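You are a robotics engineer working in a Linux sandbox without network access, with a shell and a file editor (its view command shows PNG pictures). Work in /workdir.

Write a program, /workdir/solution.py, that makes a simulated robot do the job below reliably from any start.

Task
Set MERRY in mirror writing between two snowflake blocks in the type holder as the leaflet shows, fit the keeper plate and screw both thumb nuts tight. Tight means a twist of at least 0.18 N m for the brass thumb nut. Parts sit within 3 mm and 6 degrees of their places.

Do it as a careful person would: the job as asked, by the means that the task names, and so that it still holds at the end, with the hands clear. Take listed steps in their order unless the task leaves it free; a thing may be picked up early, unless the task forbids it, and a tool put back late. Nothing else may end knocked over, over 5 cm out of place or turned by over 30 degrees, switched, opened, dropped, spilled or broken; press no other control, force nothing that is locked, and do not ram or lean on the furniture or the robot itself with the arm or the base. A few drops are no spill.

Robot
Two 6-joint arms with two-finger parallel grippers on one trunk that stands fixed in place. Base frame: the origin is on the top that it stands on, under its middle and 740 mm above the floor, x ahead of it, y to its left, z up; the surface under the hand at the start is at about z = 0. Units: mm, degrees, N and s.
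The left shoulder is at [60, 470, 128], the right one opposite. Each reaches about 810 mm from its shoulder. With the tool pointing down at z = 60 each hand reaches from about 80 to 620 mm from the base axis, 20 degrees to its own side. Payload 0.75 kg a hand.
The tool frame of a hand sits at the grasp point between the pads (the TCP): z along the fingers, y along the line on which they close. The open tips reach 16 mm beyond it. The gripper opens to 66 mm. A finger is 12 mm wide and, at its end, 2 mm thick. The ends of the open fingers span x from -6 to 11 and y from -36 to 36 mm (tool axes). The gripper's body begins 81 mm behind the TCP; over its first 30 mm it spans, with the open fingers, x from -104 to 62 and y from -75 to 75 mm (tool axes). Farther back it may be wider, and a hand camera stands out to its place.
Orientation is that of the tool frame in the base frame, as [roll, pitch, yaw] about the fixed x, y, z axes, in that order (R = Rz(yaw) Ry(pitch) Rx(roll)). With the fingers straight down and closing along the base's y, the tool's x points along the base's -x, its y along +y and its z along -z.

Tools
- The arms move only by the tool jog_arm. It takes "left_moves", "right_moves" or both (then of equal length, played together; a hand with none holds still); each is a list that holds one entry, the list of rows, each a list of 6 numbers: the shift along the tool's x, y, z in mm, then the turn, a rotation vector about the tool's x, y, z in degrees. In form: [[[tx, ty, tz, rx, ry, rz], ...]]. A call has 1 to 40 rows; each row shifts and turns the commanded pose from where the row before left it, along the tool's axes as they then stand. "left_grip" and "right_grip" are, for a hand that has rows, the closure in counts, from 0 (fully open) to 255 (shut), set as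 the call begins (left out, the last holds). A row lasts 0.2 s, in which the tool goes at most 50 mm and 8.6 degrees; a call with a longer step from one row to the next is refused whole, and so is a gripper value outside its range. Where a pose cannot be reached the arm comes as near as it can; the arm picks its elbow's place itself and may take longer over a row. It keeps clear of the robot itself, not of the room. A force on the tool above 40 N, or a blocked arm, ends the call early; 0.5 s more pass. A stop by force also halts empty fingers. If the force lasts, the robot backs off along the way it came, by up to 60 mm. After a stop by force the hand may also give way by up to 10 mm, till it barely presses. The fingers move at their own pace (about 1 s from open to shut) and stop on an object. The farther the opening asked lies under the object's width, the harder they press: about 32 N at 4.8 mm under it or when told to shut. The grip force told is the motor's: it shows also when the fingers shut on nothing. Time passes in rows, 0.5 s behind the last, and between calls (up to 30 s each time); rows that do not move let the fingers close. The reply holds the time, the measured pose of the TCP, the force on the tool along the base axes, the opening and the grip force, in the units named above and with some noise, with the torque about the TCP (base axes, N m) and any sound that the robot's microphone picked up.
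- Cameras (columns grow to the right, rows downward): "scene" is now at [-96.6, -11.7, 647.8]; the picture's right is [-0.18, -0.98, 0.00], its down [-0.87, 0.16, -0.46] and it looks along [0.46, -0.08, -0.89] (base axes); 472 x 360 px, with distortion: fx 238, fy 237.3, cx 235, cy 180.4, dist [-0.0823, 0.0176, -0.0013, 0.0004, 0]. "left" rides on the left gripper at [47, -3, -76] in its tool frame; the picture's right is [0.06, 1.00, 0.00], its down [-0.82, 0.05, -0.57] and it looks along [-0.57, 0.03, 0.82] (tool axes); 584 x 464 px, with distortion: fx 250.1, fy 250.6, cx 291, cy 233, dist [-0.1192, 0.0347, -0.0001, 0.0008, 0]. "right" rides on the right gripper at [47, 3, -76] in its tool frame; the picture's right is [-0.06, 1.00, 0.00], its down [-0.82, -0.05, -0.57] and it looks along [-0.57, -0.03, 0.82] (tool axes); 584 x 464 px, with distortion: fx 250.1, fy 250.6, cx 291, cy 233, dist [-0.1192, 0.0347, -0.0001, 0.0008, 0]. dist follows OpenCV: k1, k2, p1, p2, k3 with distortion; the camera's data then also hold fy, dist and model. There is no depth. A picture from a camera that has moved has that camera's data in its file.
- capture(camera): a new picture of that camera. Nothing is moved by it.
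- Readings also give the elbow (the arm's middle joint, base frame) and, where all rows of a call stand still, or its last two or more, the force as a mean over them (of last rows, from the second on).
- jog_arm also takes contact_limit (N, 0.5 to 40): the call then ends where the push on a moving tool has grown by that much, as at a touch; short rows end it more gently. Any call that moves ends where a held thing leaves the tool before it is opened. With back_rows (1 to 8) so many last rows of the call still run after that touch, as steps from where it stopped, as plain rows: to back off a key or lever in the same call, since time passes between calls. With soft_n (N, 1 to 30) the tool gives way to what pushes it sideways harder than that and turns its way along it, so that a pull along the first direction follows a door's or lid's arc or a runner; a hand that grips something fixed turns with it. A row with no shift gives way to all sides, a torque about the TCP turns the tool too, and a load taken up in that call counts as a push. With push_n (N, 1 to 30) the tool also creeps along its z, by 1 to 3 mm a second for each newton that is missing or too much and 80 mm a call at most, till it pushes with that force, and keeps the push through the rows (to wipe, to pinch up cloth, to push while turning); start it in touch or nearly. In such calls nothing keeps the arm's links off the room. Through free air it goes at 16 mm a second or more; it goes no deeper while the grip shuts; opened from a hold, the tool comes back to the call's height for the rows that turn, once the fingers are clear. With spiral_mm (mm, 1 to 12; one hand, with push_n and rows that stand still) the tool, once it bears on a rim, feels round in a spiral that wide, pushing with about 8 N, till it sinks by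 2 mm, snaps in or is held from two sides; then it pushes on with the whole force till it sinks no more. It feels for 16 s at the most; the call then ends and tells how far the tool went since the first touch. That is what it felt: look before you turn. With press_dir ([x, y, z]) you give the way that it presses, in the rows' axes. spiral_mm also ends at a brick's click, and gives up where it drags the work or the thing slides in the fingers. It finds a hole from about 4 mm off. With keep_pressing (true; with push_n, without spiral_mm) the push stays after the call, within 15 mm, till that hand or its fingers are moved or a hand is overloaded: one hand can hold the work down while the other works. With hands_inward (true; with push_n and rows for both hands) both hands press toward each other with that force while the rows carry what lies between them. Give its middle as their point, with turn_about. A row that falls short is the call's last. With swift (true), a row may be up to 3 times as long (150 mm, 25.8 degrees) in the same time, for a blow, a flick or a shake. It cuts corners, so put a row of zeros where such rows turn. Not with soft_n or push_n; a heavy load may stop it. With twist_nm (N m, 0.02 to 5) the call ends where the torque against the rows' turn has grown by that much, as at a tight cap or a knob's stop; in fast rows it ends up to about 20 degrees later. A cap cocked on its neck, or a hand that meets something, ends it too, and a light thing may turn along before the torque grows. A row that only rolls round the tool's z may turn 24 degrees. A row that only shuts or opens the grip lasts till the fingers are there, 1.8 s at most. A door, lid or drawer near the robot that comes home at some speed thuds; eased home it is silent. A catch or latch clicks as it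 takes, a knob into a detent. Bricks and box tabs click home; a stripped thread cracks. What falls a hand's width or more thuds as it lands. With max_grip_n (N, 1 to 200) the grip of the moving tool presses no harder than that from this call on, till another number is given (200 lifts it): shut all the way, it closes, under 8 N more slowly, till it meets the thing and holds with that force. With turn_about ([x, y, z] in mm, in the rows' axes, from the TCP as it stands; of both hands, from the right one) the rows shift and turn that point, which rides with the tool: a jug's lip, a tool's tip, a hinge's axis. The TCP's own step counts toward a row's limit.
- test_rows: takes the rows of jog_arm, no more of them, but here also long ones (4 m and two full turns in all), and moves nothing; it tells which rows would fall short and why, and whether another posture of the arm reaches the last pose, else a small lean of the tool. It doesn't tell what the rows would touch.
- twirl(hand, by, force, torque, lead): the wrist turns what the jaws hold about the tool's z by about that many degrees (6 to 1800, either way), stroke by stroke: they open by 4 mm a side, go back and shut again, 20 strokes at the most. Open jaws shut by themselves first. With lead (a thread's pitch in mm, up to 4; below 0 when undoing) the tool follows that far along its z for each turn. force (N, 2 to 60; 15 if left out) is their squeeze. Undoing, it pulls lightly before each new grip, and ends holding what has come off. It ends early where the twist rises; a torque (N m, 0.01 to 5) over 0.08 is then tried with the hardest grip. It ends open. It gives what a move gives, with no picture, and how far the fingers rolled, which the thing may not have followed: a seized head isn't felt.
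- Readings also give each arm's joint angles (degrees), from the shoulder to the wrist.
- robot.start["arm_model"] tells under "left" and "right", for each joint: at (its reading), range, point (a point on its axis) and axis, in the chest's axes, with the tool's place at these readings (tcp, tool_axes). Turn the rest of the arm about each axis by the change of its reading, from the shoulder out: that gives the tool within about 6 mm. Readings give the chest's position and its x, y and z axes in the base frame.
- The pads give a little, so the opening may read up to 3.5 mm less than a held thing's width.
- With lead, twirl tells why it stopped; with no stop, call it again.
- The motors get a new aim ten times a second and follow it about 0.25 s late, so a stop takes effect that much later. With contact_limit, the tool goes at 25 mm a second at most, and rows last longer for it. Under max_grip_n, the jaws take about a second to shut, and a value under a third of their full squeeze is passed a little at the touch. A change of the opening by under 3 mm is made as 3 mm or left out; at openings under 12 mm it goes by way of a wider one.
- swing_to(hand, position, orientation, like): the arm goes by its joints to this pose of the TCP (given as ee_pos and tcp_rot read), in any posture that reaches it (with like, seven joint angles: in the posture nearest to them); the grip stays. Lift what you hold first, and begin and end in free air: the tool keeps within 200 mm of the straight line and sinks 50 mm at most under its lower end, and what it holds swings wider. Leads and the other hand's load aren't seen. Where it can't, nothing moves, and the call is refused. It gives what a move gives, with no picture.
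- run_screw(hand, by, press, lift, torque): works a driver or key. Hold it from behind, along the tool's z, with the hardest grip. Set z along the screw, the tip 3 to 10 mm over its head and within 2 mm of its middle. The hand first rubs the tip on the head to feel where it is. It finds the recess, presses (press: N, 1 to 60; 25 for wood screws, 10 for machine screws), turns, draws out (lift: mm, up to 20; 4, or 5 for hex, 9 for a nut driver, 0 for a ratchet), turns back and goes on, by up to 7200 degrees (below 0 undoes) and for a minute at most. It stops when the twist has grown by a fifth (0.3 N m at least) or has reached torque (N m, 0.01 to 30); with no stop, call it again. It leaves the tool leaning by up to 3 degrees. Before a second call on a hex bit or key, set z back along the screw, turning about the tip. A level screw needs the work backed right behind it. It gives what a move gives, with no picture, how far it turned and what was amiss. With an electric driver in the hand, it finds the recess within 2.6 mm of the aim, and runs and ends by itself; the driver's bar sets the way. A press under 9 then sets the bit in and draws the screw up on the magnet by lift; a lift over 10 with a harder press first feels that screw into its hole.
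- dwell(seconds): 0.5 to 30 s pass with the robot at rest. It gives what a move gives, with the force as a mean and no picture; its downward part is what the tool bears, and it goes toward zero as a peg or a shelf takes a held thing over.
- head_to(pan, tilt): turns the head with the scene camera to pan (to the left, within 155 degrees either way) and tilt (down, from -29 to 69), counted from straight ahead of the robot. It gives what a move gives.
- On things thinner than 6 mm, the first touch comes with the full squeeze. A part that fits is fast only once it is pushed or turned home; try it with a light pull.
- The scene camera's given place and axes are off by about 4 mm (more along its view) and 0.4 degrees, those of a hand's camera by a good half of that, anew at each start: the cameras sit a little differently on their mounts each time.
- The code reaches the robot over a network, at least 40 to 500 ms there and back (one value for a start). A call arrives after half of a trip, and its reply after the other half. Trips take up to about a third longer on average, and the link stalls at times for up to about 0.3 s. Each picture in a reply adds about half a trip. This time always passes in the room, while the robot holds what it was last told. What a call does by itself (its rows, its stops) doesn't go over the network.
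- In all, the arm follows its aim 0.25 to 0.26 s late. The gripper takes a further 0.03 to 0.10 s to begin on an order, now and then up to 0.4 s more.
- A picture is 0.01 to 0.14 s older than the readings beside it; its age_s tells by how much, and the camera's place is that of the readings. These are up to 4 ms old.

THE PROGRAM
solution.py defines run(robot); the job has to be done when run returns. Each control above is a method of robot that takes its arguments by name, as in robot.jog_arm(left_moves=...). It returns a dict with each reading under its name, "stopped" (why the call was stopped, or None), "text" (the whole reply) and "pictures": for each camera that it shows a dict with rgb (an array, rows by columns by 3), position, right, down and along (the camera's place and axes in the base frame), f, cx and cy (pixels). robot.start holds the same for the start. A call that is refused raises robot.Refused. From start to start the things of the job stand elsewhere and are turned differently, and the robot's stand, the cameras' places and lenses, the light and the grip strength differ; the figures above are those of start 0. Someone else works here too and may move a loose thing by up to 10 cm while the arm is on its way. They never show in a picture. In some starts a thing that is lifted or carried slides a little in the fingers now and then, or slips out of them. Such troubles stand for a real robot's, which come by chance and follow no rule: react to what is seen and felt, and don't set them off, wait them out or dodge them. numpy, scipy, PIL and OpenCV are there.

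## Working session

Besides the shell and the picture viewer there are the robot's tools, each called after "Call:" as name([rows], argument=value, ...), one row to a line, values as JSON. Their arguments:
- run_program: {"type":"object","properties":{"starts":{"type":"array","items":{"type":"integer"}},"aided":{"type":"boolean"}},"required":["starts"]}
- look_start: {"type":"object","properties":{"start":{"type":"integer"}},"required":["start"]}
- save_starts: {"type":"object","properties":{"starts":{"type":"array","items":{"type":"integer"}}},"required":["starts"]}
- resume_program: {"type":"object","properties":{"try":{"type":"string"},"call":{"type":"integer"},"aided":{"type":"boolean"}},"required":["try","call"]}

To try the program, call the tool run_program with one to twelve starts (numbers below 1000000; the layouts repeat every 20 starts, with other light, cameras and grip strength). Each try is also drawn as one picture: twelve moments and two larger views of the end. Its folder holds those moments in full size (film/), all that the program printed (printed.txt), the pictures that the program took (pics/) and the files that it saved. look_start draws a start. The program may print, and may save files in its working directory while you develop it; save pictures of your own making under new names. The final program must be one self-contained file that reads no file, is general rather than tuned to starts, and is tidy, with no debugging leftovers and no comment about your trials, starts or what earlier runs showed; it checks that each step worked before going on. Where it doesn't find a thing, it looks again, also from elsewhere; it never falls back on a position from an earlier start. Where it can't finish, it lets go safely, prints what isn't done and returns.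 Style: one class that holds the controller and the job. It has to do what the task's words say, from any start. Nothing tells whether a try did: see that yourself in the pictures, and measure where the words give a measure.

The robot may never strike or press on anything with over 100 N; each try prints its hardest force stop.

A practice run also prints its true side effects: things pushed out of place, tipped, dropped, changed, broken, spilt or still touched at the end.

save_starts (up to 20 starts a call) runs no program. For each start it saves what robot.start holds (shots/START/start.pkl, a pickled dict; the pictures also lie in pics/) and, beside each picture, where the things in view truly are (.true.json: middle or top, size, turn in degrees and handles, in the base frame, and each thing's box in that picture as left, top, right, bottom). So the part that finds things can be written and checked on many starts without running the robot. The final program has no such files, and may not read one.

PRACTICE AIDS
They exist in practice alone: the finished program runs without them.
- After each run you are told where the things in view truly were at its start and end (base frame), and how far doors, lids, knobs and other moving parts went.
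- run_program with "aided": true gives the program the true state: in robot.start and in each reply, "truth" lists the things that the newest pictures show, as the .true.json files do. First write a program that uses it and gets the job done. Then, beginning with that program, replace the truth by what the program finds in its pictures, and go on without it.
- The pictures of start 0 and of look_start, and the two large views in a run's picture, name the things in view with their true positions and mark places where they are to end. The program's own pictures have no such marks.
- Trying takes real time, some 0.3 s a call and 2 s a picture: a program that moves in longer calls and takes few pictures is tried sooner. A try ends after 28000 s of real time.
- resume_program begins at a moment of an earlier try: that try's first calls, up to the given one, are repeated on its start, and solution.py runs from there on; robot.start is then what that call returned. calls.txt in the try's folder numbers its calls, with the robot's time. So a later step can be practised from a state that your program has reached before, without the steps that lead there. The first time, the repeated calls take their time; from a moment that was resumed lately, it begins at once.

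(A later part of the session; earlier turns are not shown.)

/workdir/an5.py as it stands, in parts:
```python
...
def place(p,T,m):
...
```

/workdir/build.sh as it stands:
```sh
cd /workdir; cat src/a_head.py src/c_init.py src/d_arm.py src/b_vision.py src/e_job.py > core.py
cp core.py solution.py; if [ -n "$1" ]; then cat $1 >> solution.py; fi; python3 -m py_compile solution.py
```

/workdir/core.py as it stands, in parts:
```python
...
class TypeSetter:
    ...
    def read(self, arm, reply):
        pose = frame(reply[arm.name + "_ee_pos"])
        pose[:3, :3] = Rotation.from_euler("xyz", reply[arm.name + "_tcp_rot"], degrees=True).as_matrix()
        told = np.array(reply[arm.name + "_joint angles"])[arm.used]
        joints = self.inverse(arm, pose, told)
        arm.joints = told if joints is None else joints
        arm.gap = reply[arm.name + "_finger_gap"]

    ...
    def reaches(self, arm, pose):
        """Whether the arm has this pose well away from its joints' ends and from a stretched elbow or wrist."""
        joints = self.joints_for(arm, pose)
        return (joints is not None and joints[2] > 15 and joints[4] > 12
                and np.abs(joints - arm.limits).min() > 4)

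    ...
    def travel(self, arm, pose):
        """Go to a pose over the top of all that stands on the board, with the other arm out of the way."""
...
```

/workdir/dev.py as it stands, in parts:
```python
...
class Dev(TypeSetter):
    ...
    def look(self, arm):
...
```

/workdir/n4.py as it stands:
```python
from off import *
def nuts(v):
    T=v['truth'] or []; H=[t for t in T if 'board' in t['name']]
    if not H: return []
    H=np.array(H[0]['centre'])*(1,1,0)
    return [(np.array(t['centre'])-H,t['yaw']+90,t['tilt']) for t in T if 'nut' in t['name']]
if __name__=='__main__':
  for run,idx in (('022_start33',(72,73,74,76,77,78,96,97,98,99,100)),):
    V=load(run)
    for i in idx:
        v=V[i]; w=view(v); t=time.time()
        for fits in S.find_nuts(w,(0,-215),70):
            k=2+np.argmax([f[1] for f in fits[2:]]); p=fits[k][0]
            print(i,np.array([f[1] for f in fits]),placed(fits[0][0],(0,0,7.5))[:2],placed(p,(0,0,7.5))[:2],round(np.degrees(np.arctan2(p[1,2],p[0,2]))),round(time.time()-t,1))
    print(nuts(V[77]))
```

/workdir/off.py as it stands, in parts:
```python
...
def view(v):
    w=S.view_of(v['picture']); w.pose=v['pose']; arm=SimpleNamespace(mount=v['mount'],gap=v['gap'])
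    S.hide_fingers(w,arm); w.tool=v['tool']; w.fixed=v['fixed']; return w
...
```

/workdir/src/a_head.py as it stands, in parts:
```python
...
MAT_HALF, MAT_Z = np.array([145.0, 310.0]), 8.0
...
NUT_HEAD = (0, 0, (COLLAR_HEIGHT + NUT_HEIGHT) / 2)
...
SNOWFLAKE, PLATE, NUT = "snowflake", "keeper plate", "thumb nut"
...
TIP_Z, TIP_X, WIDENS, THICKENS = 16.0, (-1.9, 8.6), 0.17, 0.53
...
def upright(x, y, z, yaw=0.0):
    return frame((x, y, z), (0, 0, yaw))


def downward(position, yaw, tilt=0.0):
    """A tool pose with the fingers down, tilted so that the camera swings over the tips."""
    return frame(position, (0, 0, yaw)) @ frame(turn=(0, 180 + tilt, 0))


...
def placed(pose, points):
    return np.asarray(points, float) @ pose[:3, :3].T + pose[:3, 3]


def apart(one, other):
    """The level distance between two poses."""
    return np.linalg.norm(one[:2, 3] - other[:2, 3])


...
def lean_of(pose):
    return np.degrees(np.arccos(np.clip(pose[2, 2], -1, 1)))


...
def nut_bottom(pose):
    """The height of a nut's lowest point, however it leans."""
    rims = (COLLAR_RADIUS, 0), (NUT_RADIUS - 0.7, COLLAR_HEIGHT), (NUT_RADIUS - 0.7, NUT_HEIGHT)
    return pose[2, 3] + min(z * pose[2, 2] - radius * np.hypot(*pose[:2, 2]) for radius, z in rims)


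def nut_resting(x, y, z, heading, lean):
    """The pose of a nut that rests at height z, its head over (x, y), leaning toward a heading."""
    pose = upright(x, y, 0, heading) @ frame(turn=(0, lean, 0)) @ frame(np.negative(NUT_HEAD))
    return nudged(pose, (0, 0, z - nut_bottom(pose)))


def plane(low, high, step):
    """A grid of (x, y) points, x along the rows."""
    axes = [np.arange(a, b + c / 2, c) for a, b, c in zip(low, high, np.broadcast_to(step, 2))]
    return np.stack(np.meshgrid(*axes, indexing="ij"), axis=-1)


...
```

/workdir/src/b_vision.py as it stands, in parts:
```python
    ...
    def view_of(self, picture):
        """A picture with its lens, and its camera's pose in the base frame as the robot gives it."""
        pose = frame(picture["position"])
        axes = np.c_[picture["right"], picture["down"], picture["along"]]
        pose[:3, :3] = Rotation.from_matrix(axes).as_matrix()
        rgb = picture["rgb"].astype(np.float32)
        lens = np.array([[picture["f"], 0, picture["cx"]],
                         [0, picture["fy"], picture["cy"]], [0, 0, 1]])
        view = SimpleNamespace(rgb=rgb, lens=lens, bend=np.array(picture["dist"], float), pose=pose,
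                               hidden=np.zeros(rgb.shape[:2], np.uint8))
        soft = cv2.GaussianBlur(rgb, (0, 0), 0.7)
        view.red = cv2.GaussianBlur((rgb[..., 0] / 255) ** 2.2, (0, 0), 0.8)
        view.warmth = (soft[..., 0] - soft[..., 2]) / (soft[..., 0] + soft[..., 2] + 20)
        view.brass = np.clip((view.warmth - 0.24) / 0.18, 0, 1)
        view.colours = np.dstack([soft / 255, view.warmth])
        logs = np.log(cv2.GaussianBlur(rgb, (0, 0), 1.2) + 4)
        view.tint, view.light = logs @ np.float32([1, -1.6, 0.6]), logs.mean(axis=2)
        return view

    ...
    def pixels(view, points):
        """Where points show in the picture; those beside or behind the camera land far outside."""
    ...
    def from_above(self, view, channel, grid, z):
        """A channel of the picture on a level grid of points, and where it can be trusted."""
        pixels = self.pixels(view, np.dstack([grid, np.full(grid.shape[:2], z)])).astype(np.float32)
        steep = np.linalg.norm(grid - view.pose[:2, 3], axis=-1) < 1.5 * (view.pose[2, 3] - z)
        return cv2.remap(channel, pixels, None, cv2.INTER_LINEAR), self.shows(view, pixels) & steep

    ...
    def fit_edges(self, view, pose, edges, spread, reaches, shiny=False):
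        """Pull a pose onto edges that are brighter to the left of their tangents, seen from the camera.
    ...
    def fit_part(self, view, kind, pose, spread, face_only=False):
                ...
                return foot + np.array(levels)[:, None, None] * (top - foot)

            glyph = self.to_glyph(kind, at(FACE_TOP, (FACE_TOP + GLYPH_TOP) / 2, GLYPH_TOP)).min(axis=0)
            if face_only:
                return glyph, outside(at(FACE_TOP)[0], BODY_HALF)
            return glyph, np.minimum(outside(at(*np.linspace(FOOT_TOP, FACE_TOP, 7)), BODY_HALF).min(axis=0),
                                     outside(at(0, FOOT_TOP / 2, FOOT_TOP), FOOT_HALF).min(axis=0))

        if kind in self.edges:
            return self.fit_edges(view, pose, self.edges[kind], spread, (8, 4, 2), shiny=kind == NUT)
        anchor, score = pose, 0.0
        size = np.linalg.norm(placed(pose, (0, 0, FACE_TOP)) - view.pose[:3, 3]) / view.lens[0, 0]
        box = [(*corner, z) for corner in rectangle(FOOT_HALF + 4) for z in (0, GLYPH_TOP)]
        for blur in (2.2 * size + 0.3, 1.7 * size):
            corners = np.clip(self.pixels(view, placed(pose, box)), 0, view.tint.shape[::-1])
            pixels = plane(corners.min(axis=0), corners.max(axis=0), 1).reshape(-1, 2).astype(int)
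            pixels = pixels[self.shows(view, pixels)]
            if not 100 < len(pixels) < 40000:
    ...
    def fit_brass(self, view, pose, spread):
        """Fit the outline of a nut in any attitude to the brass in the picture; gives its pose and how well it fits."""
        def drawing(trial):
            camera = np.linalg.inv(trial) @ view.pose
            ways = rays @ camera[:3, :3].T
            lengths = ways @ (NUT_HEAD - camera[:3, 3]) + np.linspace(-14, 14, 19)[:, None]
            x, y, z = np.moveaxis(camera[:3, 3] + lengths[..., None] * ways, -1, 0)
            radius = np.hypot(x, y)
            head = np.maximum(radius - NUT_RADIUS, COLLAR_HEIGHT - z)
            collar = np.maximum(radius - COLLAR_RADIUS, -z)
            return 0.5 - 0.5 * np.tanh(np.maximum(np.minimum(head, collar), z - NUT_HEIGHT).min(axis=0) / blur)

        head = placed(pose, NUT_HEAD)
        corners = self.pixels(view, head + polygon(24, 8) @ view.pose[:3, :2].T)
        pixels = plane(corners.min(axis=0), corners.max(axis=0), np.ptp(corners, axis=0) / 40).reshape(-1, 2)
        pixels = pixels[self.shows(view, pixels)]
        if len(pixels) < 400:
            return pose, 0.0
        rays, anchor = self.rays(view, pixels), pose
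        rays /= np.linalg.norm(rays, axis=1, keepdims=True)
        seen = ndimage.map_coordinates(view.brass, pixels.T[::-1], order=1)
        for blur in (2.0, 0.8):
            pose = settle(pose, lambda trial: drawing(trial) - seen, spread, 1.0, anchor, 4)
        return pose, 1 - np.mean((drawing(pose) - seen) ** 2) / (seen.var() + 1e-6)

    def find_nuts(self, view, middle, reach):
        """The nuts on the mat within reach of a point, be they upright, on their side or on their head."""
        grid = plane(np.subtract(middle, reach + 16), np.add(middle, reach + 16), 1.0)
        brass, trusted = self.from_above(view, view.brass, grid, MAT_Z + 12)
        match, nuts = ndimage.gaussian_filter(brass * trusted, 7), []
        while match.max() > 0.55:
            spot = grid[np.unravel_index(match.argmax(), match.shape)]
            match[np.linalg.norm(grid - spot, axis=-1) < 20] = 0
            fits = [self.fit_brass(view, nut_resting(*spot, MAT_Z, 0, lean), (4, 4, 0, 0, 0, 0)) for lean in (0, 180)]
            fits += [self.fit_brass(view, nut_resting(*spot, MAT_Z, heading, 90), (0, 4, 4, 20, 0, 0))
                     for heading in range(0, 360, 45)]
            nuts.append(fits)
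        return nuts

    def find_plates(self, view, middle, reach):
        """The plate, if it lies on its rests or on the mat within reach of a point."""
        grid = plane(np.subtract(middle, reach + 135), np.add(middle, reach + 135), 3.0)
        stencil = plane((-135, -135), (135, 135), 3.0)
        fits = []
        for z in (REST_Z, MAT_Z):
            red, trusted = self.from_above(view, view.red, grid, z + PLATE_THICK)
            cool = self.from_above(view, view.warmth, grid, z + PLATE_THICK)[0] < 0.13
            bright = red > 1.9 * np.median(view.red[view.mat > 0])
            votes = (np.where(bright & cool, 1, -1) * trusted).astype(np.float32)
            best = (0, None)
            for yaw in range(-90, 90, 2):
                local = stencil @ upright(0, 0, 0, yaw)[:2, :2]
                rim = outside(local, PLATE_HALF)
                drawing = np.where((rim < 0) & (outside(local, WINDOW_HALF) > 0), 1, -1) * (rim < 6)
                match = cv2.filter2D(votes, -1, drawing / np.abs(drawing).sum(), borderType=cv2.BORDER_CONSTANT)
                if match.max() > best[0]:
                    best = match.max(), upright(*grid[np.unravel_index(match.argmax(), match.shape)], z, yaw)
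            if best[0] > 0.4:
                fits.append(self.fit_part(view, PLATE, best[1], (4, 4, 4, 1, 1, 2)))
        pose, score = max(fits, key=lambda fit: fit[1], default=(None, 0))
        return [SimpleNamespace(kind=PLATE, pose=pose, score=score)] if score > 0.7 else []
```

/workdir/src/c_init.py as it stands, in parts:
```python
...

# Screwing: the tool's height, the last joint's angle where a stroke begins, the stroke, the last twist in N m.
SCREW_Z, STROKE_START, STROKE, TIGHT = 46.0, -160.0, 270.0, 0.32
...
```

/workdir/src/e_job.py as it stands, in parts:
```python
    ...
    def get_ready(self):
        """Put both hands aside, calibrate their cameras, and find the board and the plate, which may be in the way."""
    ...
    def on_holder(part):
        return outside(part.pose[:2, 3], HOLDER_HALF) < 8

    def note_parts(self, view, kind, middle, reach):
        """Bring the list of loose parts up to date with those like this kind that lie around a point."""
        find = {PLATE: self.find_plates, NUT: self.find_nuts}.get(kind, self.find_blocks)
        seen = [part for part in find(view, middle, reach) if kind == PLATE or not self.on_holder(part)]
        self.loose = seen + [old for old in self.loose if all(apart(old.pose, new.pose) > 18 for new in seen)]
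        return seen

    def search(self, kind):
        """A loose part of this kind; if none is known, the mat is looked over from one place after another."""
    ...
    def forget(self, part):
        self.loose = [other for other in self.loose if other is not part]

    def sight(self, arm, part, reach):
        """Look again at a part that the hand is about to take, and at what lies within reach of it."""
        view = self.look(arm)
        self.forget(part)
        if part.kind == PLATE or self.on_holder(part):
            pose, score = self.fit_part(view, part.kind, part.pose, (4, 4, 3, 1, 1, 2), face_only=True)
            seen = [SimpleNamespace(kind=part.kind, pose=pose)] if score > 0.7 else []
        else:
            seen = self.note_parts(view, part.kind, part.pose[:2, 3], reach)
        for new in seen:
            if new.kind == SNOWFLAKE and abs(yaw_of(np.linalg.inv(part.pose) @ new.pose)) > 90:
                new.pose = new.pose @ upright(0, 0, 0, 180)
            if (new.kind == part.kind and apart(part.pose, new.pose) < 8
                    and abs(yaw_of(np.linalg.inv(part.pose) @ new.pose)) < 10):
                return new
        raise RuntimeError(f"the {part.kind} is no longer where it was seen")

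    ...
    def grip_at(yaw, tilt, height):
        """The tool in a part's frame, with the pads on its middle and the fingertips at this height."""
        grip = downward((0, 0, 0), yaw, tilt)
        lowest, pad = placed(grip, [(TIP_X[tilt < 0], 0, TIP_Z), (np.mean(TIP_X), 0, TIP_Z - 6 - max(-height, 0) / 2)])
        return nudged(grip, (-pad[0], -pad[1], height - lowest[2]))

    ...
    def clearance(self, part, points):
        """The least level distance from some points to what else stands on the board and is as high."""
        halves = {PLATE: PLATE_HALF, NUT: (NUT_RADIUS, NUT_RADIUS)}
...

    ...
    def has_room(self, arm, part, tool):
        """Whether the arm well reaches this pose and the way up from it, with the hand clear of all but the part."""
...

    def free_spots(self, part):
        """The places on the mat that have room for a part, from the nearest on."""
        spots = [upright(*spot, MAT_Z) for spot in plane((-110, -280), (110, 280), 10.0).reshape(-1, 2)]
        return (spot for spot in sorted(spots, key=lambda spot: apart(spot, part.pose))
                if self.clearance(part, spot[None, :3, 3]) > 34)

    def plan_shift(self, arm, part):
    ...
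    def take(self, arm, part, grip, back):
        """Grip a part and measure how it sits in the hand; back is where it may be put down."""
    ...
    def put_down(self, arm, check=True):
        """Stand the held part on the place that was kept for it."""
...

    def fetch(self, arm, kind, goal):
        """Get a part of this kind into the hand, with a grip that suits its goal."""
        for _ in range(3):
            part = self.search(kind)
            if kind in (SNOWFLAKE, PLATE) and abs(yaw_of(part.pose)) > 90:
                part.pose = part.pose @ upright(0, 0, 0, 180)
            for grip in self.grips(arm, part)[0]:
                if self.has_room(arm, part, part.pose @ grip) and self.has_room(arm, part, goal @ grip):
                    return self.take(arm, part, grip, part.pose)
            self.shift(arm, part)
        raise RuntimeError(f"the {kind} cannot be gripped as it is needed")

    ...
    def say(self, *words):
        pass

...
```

View /workdir/tmp/a.png

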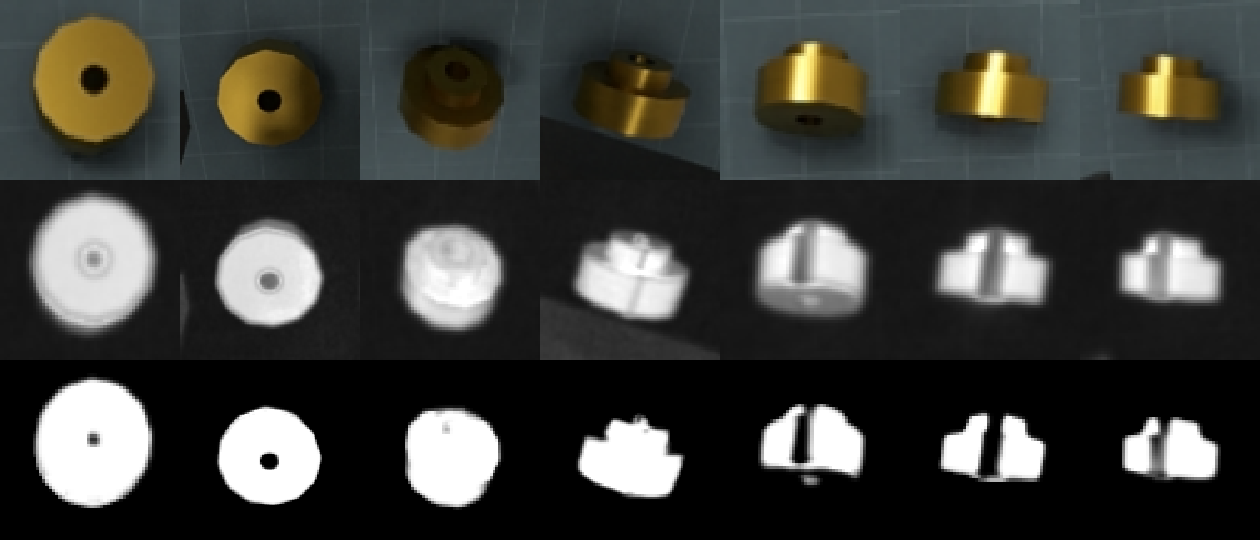

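```bash
cd /workdir && python3 - <<'E'
def sub(path, old, new):
    s=open(path).read(); assert s.count(old)==1, (path, old, s.count(old)); open(path,'w').write(s.replace(old,new))
sub('src/b_vision.py','''        view.brass = np.clip((view.warmth - 0.24) / 0.18, 0, 1)
''','')
sub('src/b_vision.py','''        seen = ndimage.map_coordinates(view.brass, pixels.T[::-1], order=1)
''','''        warmth = ndimage.map_coordinates(view.warmth, pixels.T[::-1], order=1)
        seen = np.clip((warmth - np.percentile(warmth, 25) - 0.1) / 0.2, 0, 1)
''')
s=open('src/b_vision.py').read()
a=s.index('    def find_nuts'); b=s.index('    def find_plates')
s=s[:a]+'''    def find_nuts(self, view, middle, reach):
        """The nuts on the mat within reach of a point, be they upright, on their side or on their head."""
        grid = plane(np.subtract(middle, reach + 16), np.add(middle, reach + 16), 1.0)
        warmth, trusted = self.from_above(view, view.warmth, grid, MAT_Z + 14)
        match, nuts = ndimage.gaussian_filter(((warmth > 0.4) & trusted).astype(float), 7), []
        while match.max() > 0.25:
            spot = grid[np.unravel_index(match.argmax(), match.shape)]
            match[np.linalg.norm(grid - spot, axis=-1) < 20] = 0
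            fits = [self.fit_brass(view, nut_resting(*spot, MAT_Z, 0, lean), (4, 4, 0, 0, 0, 0)) for lean in (0, 180)]
            fits += [self.fit_brass(view, nut_resting(*spot, MAT_Z, heading, 90), (0, 4, 4, 20, 0, 0))
                     for heading in range(0, 360, 45)]
            self.last_fits = getattr(self, "last_fits", []) + [fits]
            pose, score = max(fits, key=lambda fit: fit[1])
            if abs(pose[2, 2]) > 0.5:
                pose, score = self.fit_edges(view, fits[0][0], self.edges[NUT], (2, 2, 0, 0, 0, 0), (3, 2), True)
            if score > 0.6:
                nuts.append(SimpleNamespace(kind=NUT, pose=pose, score=score))
        return nuts

'''+s[b:]
open('src/b_vision.py','w').write(s)
sub('src/b_vision.py','''        if kind in self.edges:
''','''        if kind == NUT and lean_of(pose) > 20:
            return self.fit_brass(view, pose, (2, 2, 2, 0, 0, 0))
        if kind in self.edges:
''')
sub('src/e_job.py','''    def free_spots(self, part):
        """The places on the mat that have room for a part, from the nearest on."""
        spots = [upright(*spot, MAT_Z) for spot in plane((-110, -280), (110, 280), 10.0).reshape(-1, 2)]
        return (spot for spot in sorted(spots, key=lambda spot: apart(spot, part.pose))
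                if self.clearance(part, spot[None, :3, 3]) > 34)
''','''    def free_spots(self, part, room=34, step=10):
        """The places on the mat with this much room around them, from the nearest to a part on."""
        spots = [upright(*spot, MAT_Z) for spot in plane((-110, -280), (110, 280), step).reshape(-1, 2)]
        return (spot for spot in sorted(spots, key=lambda spot: apart(spot, part.pose))
                if self.clearance(part, spot[None, :3, 3]) > room)
''')
sub('src/e_job.py','''    def fetch(self''','''    def plan_turn(self, nut):
        """An arm, its grip on a fallen nut and the pose to leave the nut in, a quarter turn nearer to upright.

        Where no hand can tilt that far, the nut is only laid in a better place.
        """
        lean, heading = lean_of(nut.pose), np.degrees(np.arctan2(nut.pose[1, 2], nut.pose[0, 2]))
        head, bottom = placed(nut.pose, NUT_HEAD), nut_bottom(nut.pose)
        if lean > 160:
            ways = [(yaw, TILTS[0], TILTS[1]) for yaw in range(0, 360, 20)]
        else:
            ways = [(heading, tilt, max(tilt - lean, TILTS[1])) for tilt in TILTS[0] - np.array([0, 10, 18])]
        for yaw, tilt, last_tilt in ways + [(heading + turn, 0, 0) for turn in (0, 180, 90, -90)]:
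            tool = upright(*head[:2], bottom) @ self.grip_at(yaw, tilt, max(head[2] - bottom - 9, 1.5))
            grip = np.linalg.inv(nut.pose) @ tool
            for arm in (arm for arm in self.arms if self.has_room(arm, nut, tool)):
                for spot in self.free_spots(nut, 45, 27.5):
                    for turn in range(40, 400, 40):
                        back = spot @ self.grip_at(yaw + turn, last_tilt, 0) @ np.linalg.inv(grip)
                        tips = placed(back @ grip, [(x, 0, TIP_Z) for x in TIP_X])[:, 2].min()
                        back[2, 3] += MAT_Z - min(nut_bottom(back), tips - 1)
                        if self.has_room(arm, nut, back @ grip):
                            return arm, grip, back
        self.forget(nut)
        raise RuntimeError("there is no room to grip the fallen thumb nut")

    def turn_up(self, nut):
        arm, grip, back = self.plan_turn(nut)
        self.say("turn", arm.name, lean_of(nut.pose), nut.pose[:3, 3], lean_of(back), back[:3, 3])
        self.take(arm, nut, grip, back)
        self.put_down(arm, check=False)
        self.forget(self.loose[-1])

    def fetch(self''')
sub('src/e_job.py','''        if part.kind == PLATE or self.on_holder(part):
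''','''        if part.kind == PLATE or self.on_holder(part) or lean_of(part.pose) > 20:
''')
sub('src/c_init.py','''# Screwing''','''# How far the hand can tilt either way with its fingertips on the mat.
TILTS = 35.0, -43.0

# Screwing''')
E
cat dev.py > dev_nut.py; cat >> dev_nut.py <<'E'


def true_nuts(self):
    T = self.last.get("truth") or []
    return [(placed(np.linalg.inv(self.board), t["centre"]).round(), t["yaw"] + 90, t["tilt"]) for t in T if "nut" in t["name"]]


def survey(self, xy):
    arm = self.right
    for pose in (downward((xy[0], xy[1] - 100, 140), -90, 20), downward((xy[0] + 50, xy[1] - 20, 140), -90, 20), downward((*xy, 77), -90), downward((*xy, 77), -20), downward((*xy, 77), -90, 35)):
        if self.reaches(arm, pose):
            self.travel(arm, pose)
            self.look(arm)
    self.say("TRUTH", true_nuts(self))


def experiment(self):
    self.get_ready()
    arm = self.right
    nut = self.search(NUT)
    nut = min((p for p in self.loose if p.kind == NUT), key=lambda p: p.pose[0, 3])
    # upright -> lying -> inverted, by the inverse of the recovery
    xy = nut.pose[:2, 3]
    for stage in range(2):
        if stage == 0:
            tool = upright(*xy, MAT_Z) @ self.grip_at(-90, 35, 3)
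        else:
            heading = np.degrees(np.arctan2(nut.pose[1, 2], nut.pose[0, 2]))
            tool = upright(*placed(nut.pose, NUT_HEAD)[:2], MAT_Z) @ self.grip_at(heading + 180, 30, 4)
        grip = np.linalg.inv(nut.pose) @ tool
        for yaw in ([60, 90] if stage == 0 else [90, 60]):
            back = upright(-40, -215, 0) @ self.grip_at(yaw, -43, 0) @ np.linalg.inv(grip)
            tips = placed(back @ grip, [(x, 0, TIP_Z) for x in TIP_X])[:, 2].min()
            back[2, 3] += MAT_Z - min(nut_bottom(back), tips - 1)
            if self.has_room(arm, nut, back @ grip):
                break
        self.say("tip", stage, lean_of(back), self.has_room(arm, nut, tool), self.has_room(arm, nut, back @ grip))
        self.take(arm, nut, grip, back)
        self.put_down(arm, check=False)
        self.forget(self.loose[-1])
        survey(self, (-40, -215))
        self.travel(arm, downward((-40, -215, 77), -90))
        seen = self.note_parts(self.look(arm), NUT, (-40, -215), 30)
        self.say("seen", [(lean_of(p.pose), p.pose[:3, 3], p.pose[:3, 2], p.score) for p in seen])
        nut = seen[0]
    c = min(true_nuts(self), key=lambda t: t[0][0])[0]
    self.forget(nut)
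    nut = SimpleNamespace(kind=NUT, pose=nut_resting(*c[:2], MAT_Z, 0, 180))
    for _ in range(3):
        self.turn_up(nut)
        self.loose = [p for p in self.loose if p.kind != NUT or p.pose[0, 3] > 10]
        self.travel(arm, downward((-30, -300, 140), -90, 20))
        seen = self.note_parts(self.look(arm), NUT, (-60, -215), 50)
        nut = min(seen, key=lambda p: p.pose[0, 3])
        survey(self, nut.pose[:2, 3])
        self.travel(arm, downward((*nut.pose[:2, 3], 77), -90))
        nut = self.note_parts(self.look(arm), NUT, nut.pose[:2, 3], 15)[0]
        self.say("seen", lean_of(nut.pose), nut.pose[:3, 3], nut.pose[:3, 2], nut.score)
        if lean_of(nut.pose) < 20:
            break


Dev.run = experiment
E
sh build.sh dev_nut.py; sed -i 's/for fits in S.find_nuts(w,(0,-215),70):/S.last_fits=[]; S.find_nuts(w,(0,-215),70)\n        for fits in S.last_fits:/' n4.py; python3 n4.py
```

```text
72 [0.96 0.92 0.62 0.71 0.71 0.61 0.6  0.69 0.7  0.61] [  30.28 -214.46] [  29.88 -217.28] 85 0.5
73 [0.96 0.91 0.82 0.84 0.77 0.76 0.86 0.87 0.81 0.73] [ -40.26 -215.17] [ -36.72 -212.19] -135 1.0
73 [0.96 0.89 0.58 0.66 0.68 0.61 0.61 0.71 0.73 0.67] [  29.7  -215.83] [  30.09 -212.4 ] -93 1.0
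74 [0.96 0.9  0.61 0.74 0.78 0.72 0.65 0.8  0.84 0.78] [  29.72 -215.71] [  29.89 -211.91] -90 0.8
74 [0.95 0.91 0.84 0.91 0.91 0.79 0.88 0.94 0.94 0.78] [ -39.88 -214.86] [ -37.19 -209.67] -92 0.8
76 [0.84 0.8  0.87 0.91 0.97 0.93 0.84 0.89 0.97 0.94] [  26.72 -228.55] [  26.2  -222.51] -90 2.2
76 [0.95 0.91 0.84 0.91 0.93 0.88 0.84 0.91 0.93 0.89] [ -40.04 -214.93] [ -39.1  -213.16] 87 2.2
76 [0.96 0.85 0.78 0.82 0.98 0.88 0.66 0.89 0.98 0.94] [  26.48 -226.82] [  26.12 -226.76] 90 2.2
76 [0.96 0.82 0.71 0.93 0.94 0.81 0.81 0.93 0.95 0.87] [ -39.58 -213.84] [ -38.57 -208.19] -94 2.2
76 [0.94 0.91 0.84 0.92 0.92 0.82 0.72 0.92 0.92 0.77] [ -40.1  -215.39] [ -38.86 -213.3 ] 90 2.2
77 [0.97 0.92 0.5  0.69 0.73 0.67 0.59 0.73 0.77 0.71] [ -40.18 -215.74] [ -39.97 -212.39] -91 1.0
77 [0.97 0.96 0.85 0.65 0.91 0.88 0.81 0.91 0.98 0.93] [  27.58 -229.05] [  26.42 -223.27] -95 1.0
78 [0.97 0.91 0.62 0.75 0.78 0.71 0.66 0.82 0.84 0.77] [ -40.19 -215.75] [ -39.93 -212.19] -92 0.6
78 [0.95 0.93 0.86 0.72 0.91 0.91 0.87 0.9  0.97 0.94] [  27.6  -228.86] [  26.19 -222.91] -95 0.6
96 [0.65 0.7  0.59 0.85 0.89 0.76 0.54 0.85 0.98 0.81] [  26.64 -222.97] [  26.66 -221.89] -98 0.5
97 [0.85 0.88 0.76 0.86 0.92 0.79 0.69 0.84 0.96 0.8 ] [  27.81 -221.58] [  26.56 -222.29] -97 0.4
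98 [0.9  0.91 0.65 0.89 0.94 0.83 0.74 0.92 0.98 0.8 ] [  25.86 -220.09] [  26.51 -222.36] -97 0.3
99 [0.38 0.45 0.44 0.76 0.75 0.64 0.43 0.83 0.96 0.7 ] [  27.73 -223.86] [  26.65 -222.22] -98 0.4
100 [0.46 0.52 0.44 0.72 0.79 0.67 0.45 0.77 0.93 0.72] [  25.92 -223.91] [  26.48 -222.7 ] -100 0.4
[(array([  26., -223.,   21.]), 262.0, 90), (array([ -40., -215.,   16.]), 0.0, 0)]
```

Call:
run_program(starts=[27], aided=true)

```text
start 27: the program ran to its end; ended at 174 s after 79 calls; force stops 0; side effects: none; picture: runs/023_start27/film.png
truly, at the start (base frame, mm): snowflake type block middle [288.0, 148.0, 20.0], turned -90.0 degrees; letter m type block middle [164.0, 200.0, 20.0], turned -90.0 degrees; letter e type block middle [350.0, 200.0, 20.0], turned -90.0 degrees; letter r type block middle [164.0, 96.0, 20.0], turned -90.0 degrees; letter r type block middle [350.0, 148.0, 20.0], turned -90.0 degrees; letter y type block middle [226.0, 200.0, 20.0], turned -90.0 degrees; snowflake type block middle [164.0, 148.0, 20.0], turned -90.0 degrees; keeper plate middle [355.0, -100.0, 23.0], turned -90.0 degrees; brass thumb nut middle [280.0, -275.0, 16.0], turned -90.0 degrees; brass thumb nut middle [210.0, -275.0, 16.0], turned -90.0 degrees; leaflet middle [525.0, -75.0, 133.0], turned -87.0 degrees; iron type holder middle [250.0, -60.0, 26.0], turned -90.0 degrees; type project board middle [250.0, -60.0, 10.0], turned -90.0 degrees; letter n type block middle [288.0, 200.0, 20.0], turned -90.0 degrees; letter l type block middle [226.0, 148.0, 20.0], turned -90.0 degrees
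truly, at the end (base frame, mm): snowflake type block middle [288.0, 148.0, 20.0], turned -90.0 degrees; letter m type block middle [164.0, 200.0, 20.0], turned -90.0 degrees; letter e type block middle [350.0, 200.0, 20.0], turned -90.0 degrees; letter r type block middle [164.0, 96.0, 20.0], turned -90.0 degrees; letter r type block middle [350.0, 148.0, 20.0], turned -90.0 degrees; letter y type block middle [226.0, 200.0, 20.0], turned -90.0 degrees; snowflake type block middle [164.0, 148.0, 20.0], turned -90.0 degrees; keeper plate middle [355.0, -100.0, 23.0], turned -90.0 degrees; brass thumb nut middle [221.0, -224.0, 21.0], turned 166.0 degrees; brass thumb nut middle [214.0, -253.0, 16.0], turned 157.0 degrees; iron type holder middle [250.0, -60.0, 26.0], turned -90.0 degrees; type project board middle [250.0, -60.0, 10.0], turned -90.0 degrees; letter n type block middle [288.0, 200.0, 20.0], turned -90.0 degrees; letter l type block middle [226.0, 148.0, 20.0], turned -90.0 degrees; leaflet middle [525.0, -75.0, 133.0], turned -87.0 degrees; snowman middle [30.0, -650.0, 31.0], turned -90.0 degrees
```

```bash
cd /workdir && ls && wc -l src/* && cat build.sh && cat runs/023_start27/out.txt | head -100
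```

```text
__pycache__
an1.py
an2.py
an3.py
an4.py
an5.py
build.sh
c1.py
c2.py
core.py
cov.py
dev.py
dev_nut.py
dev_short.py
f1.py
f2.py
f3.py
g1.py
geo.py
h1.py
ins.sh
j1.py
j2.py
kin.py
meas1.py
meas2.py
meas3.py
n1.py
n2.py
n3.py
n4.py
n5.py
o1.py
off.py
pics
runs
s1.py
s2.py
s3.py
s4.py
s5.py
shots
sl.py
sm.sh
solution.py
src
start0
t1.py
t2.py
tmp
tools.py
tr.py
tv.py
tv1.py
tv2.py
tv3.py
tv4.py
tv5.py
tv6.py
tv7.py
tv8.py
vw.py
x1.py
x2.py
  167 src/a_head.py
  440 src/b_vision.py
   42 src/c_init.py
  228 src/d_arm.py
  492 src/e_job.py
 1369 total
cd /workdir; cat src/a_head.py src/c_init.py src/d_arm.py src/b_vision.py src/e_job.py > core.py
cp core.py solution.py; if [ -n "$1" ]; then cat $1 >> solution.py; fi; python3 -m py_compile solution.py
[4 v-1] calibrate left 0.97 [-0.7  0.9 -5.6]
[8 v-1] calibrate right 0.95 [-0.3 -0.4 -1.5]
[12 v-1] LOOK 0 [ 2.4  4.7  1.6  1.6  0.1 -2.2] (array([17, 18]), array([1256.2, 1146.6])) 1 [255.2 -58.2   0.2] (np.int64(110), (0.9870689655172413), (0.4586855362588578))
[14 v1] tip 0 78.00 True True
[23 v4] grip thumb nut 26.90 True 0.92 [-0.1 -1.   1.3  0.   0.1  0.1]
[23 v4]    face 26.90 True 0.92 0 [ 0.1 -0.1  0.3 -0.2 -0.1  0. ]
[41 v9] TRUTH [(array([ -33., -164.,   21.]), 256.0, 90), (array([ -43., -224.,   16.]), -1.0, 0)]
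[43 v10] seen [((0.0), array([ -39.3, -223.9,    8. ]), array([0., 0., 1.]), (0.7948242165021717)), ((90.0), array([ -30.9, -171.9,   21. ]), array([0.2, 1. , 0. ]), (0.9167001849134836))]
[43 v10] tip 1 73.00 True True
[53 v13] grip thumb nut 26.90 True 0.94 [-0.5  0.   1.4  0.1  0.1  0.2]
[53 v13]    face 26.90 True 0.94 0 [-0.  -0.1  0.2 -0.3 -0.   0. ]
[72 v18] TRUTH [(array([ -33., -164.,   21.]), 256.0, 90), (array([ -40., -193.,   16.]), 247.0, 0)]
[74 v19] seen [((0.0), array([ -36. , -192.8,    8. ]), array([0., 0., 1.]), (0.743025844526433))]
[74 v19] turn right 180.00 [ -40. -193.   23.] 102.00 [ -81.6 -219.6   23.8]
[79 v20] Traceback (most recent call last):
  File "solution.py", line 1434, in run
    dev.run()
    ~~~~~~~^^
  File "solution.py", line 1489, in experiment
    self.turn_up(nut)
    ~~~~~~~~~~~~^^^^^
  File "solution.py", line 1124, in turn_up
    self.take(arm, nut, grip, back)
    ~~~~~~~~~^^^^^^^^^^^^^^^^^^^^^^
  File "solution.py", line 1027, in take
    raise RuntimeError(f"something is in the way beside the {part.kind}")
RuntimeError: something is in the way beside the thumb nut
```

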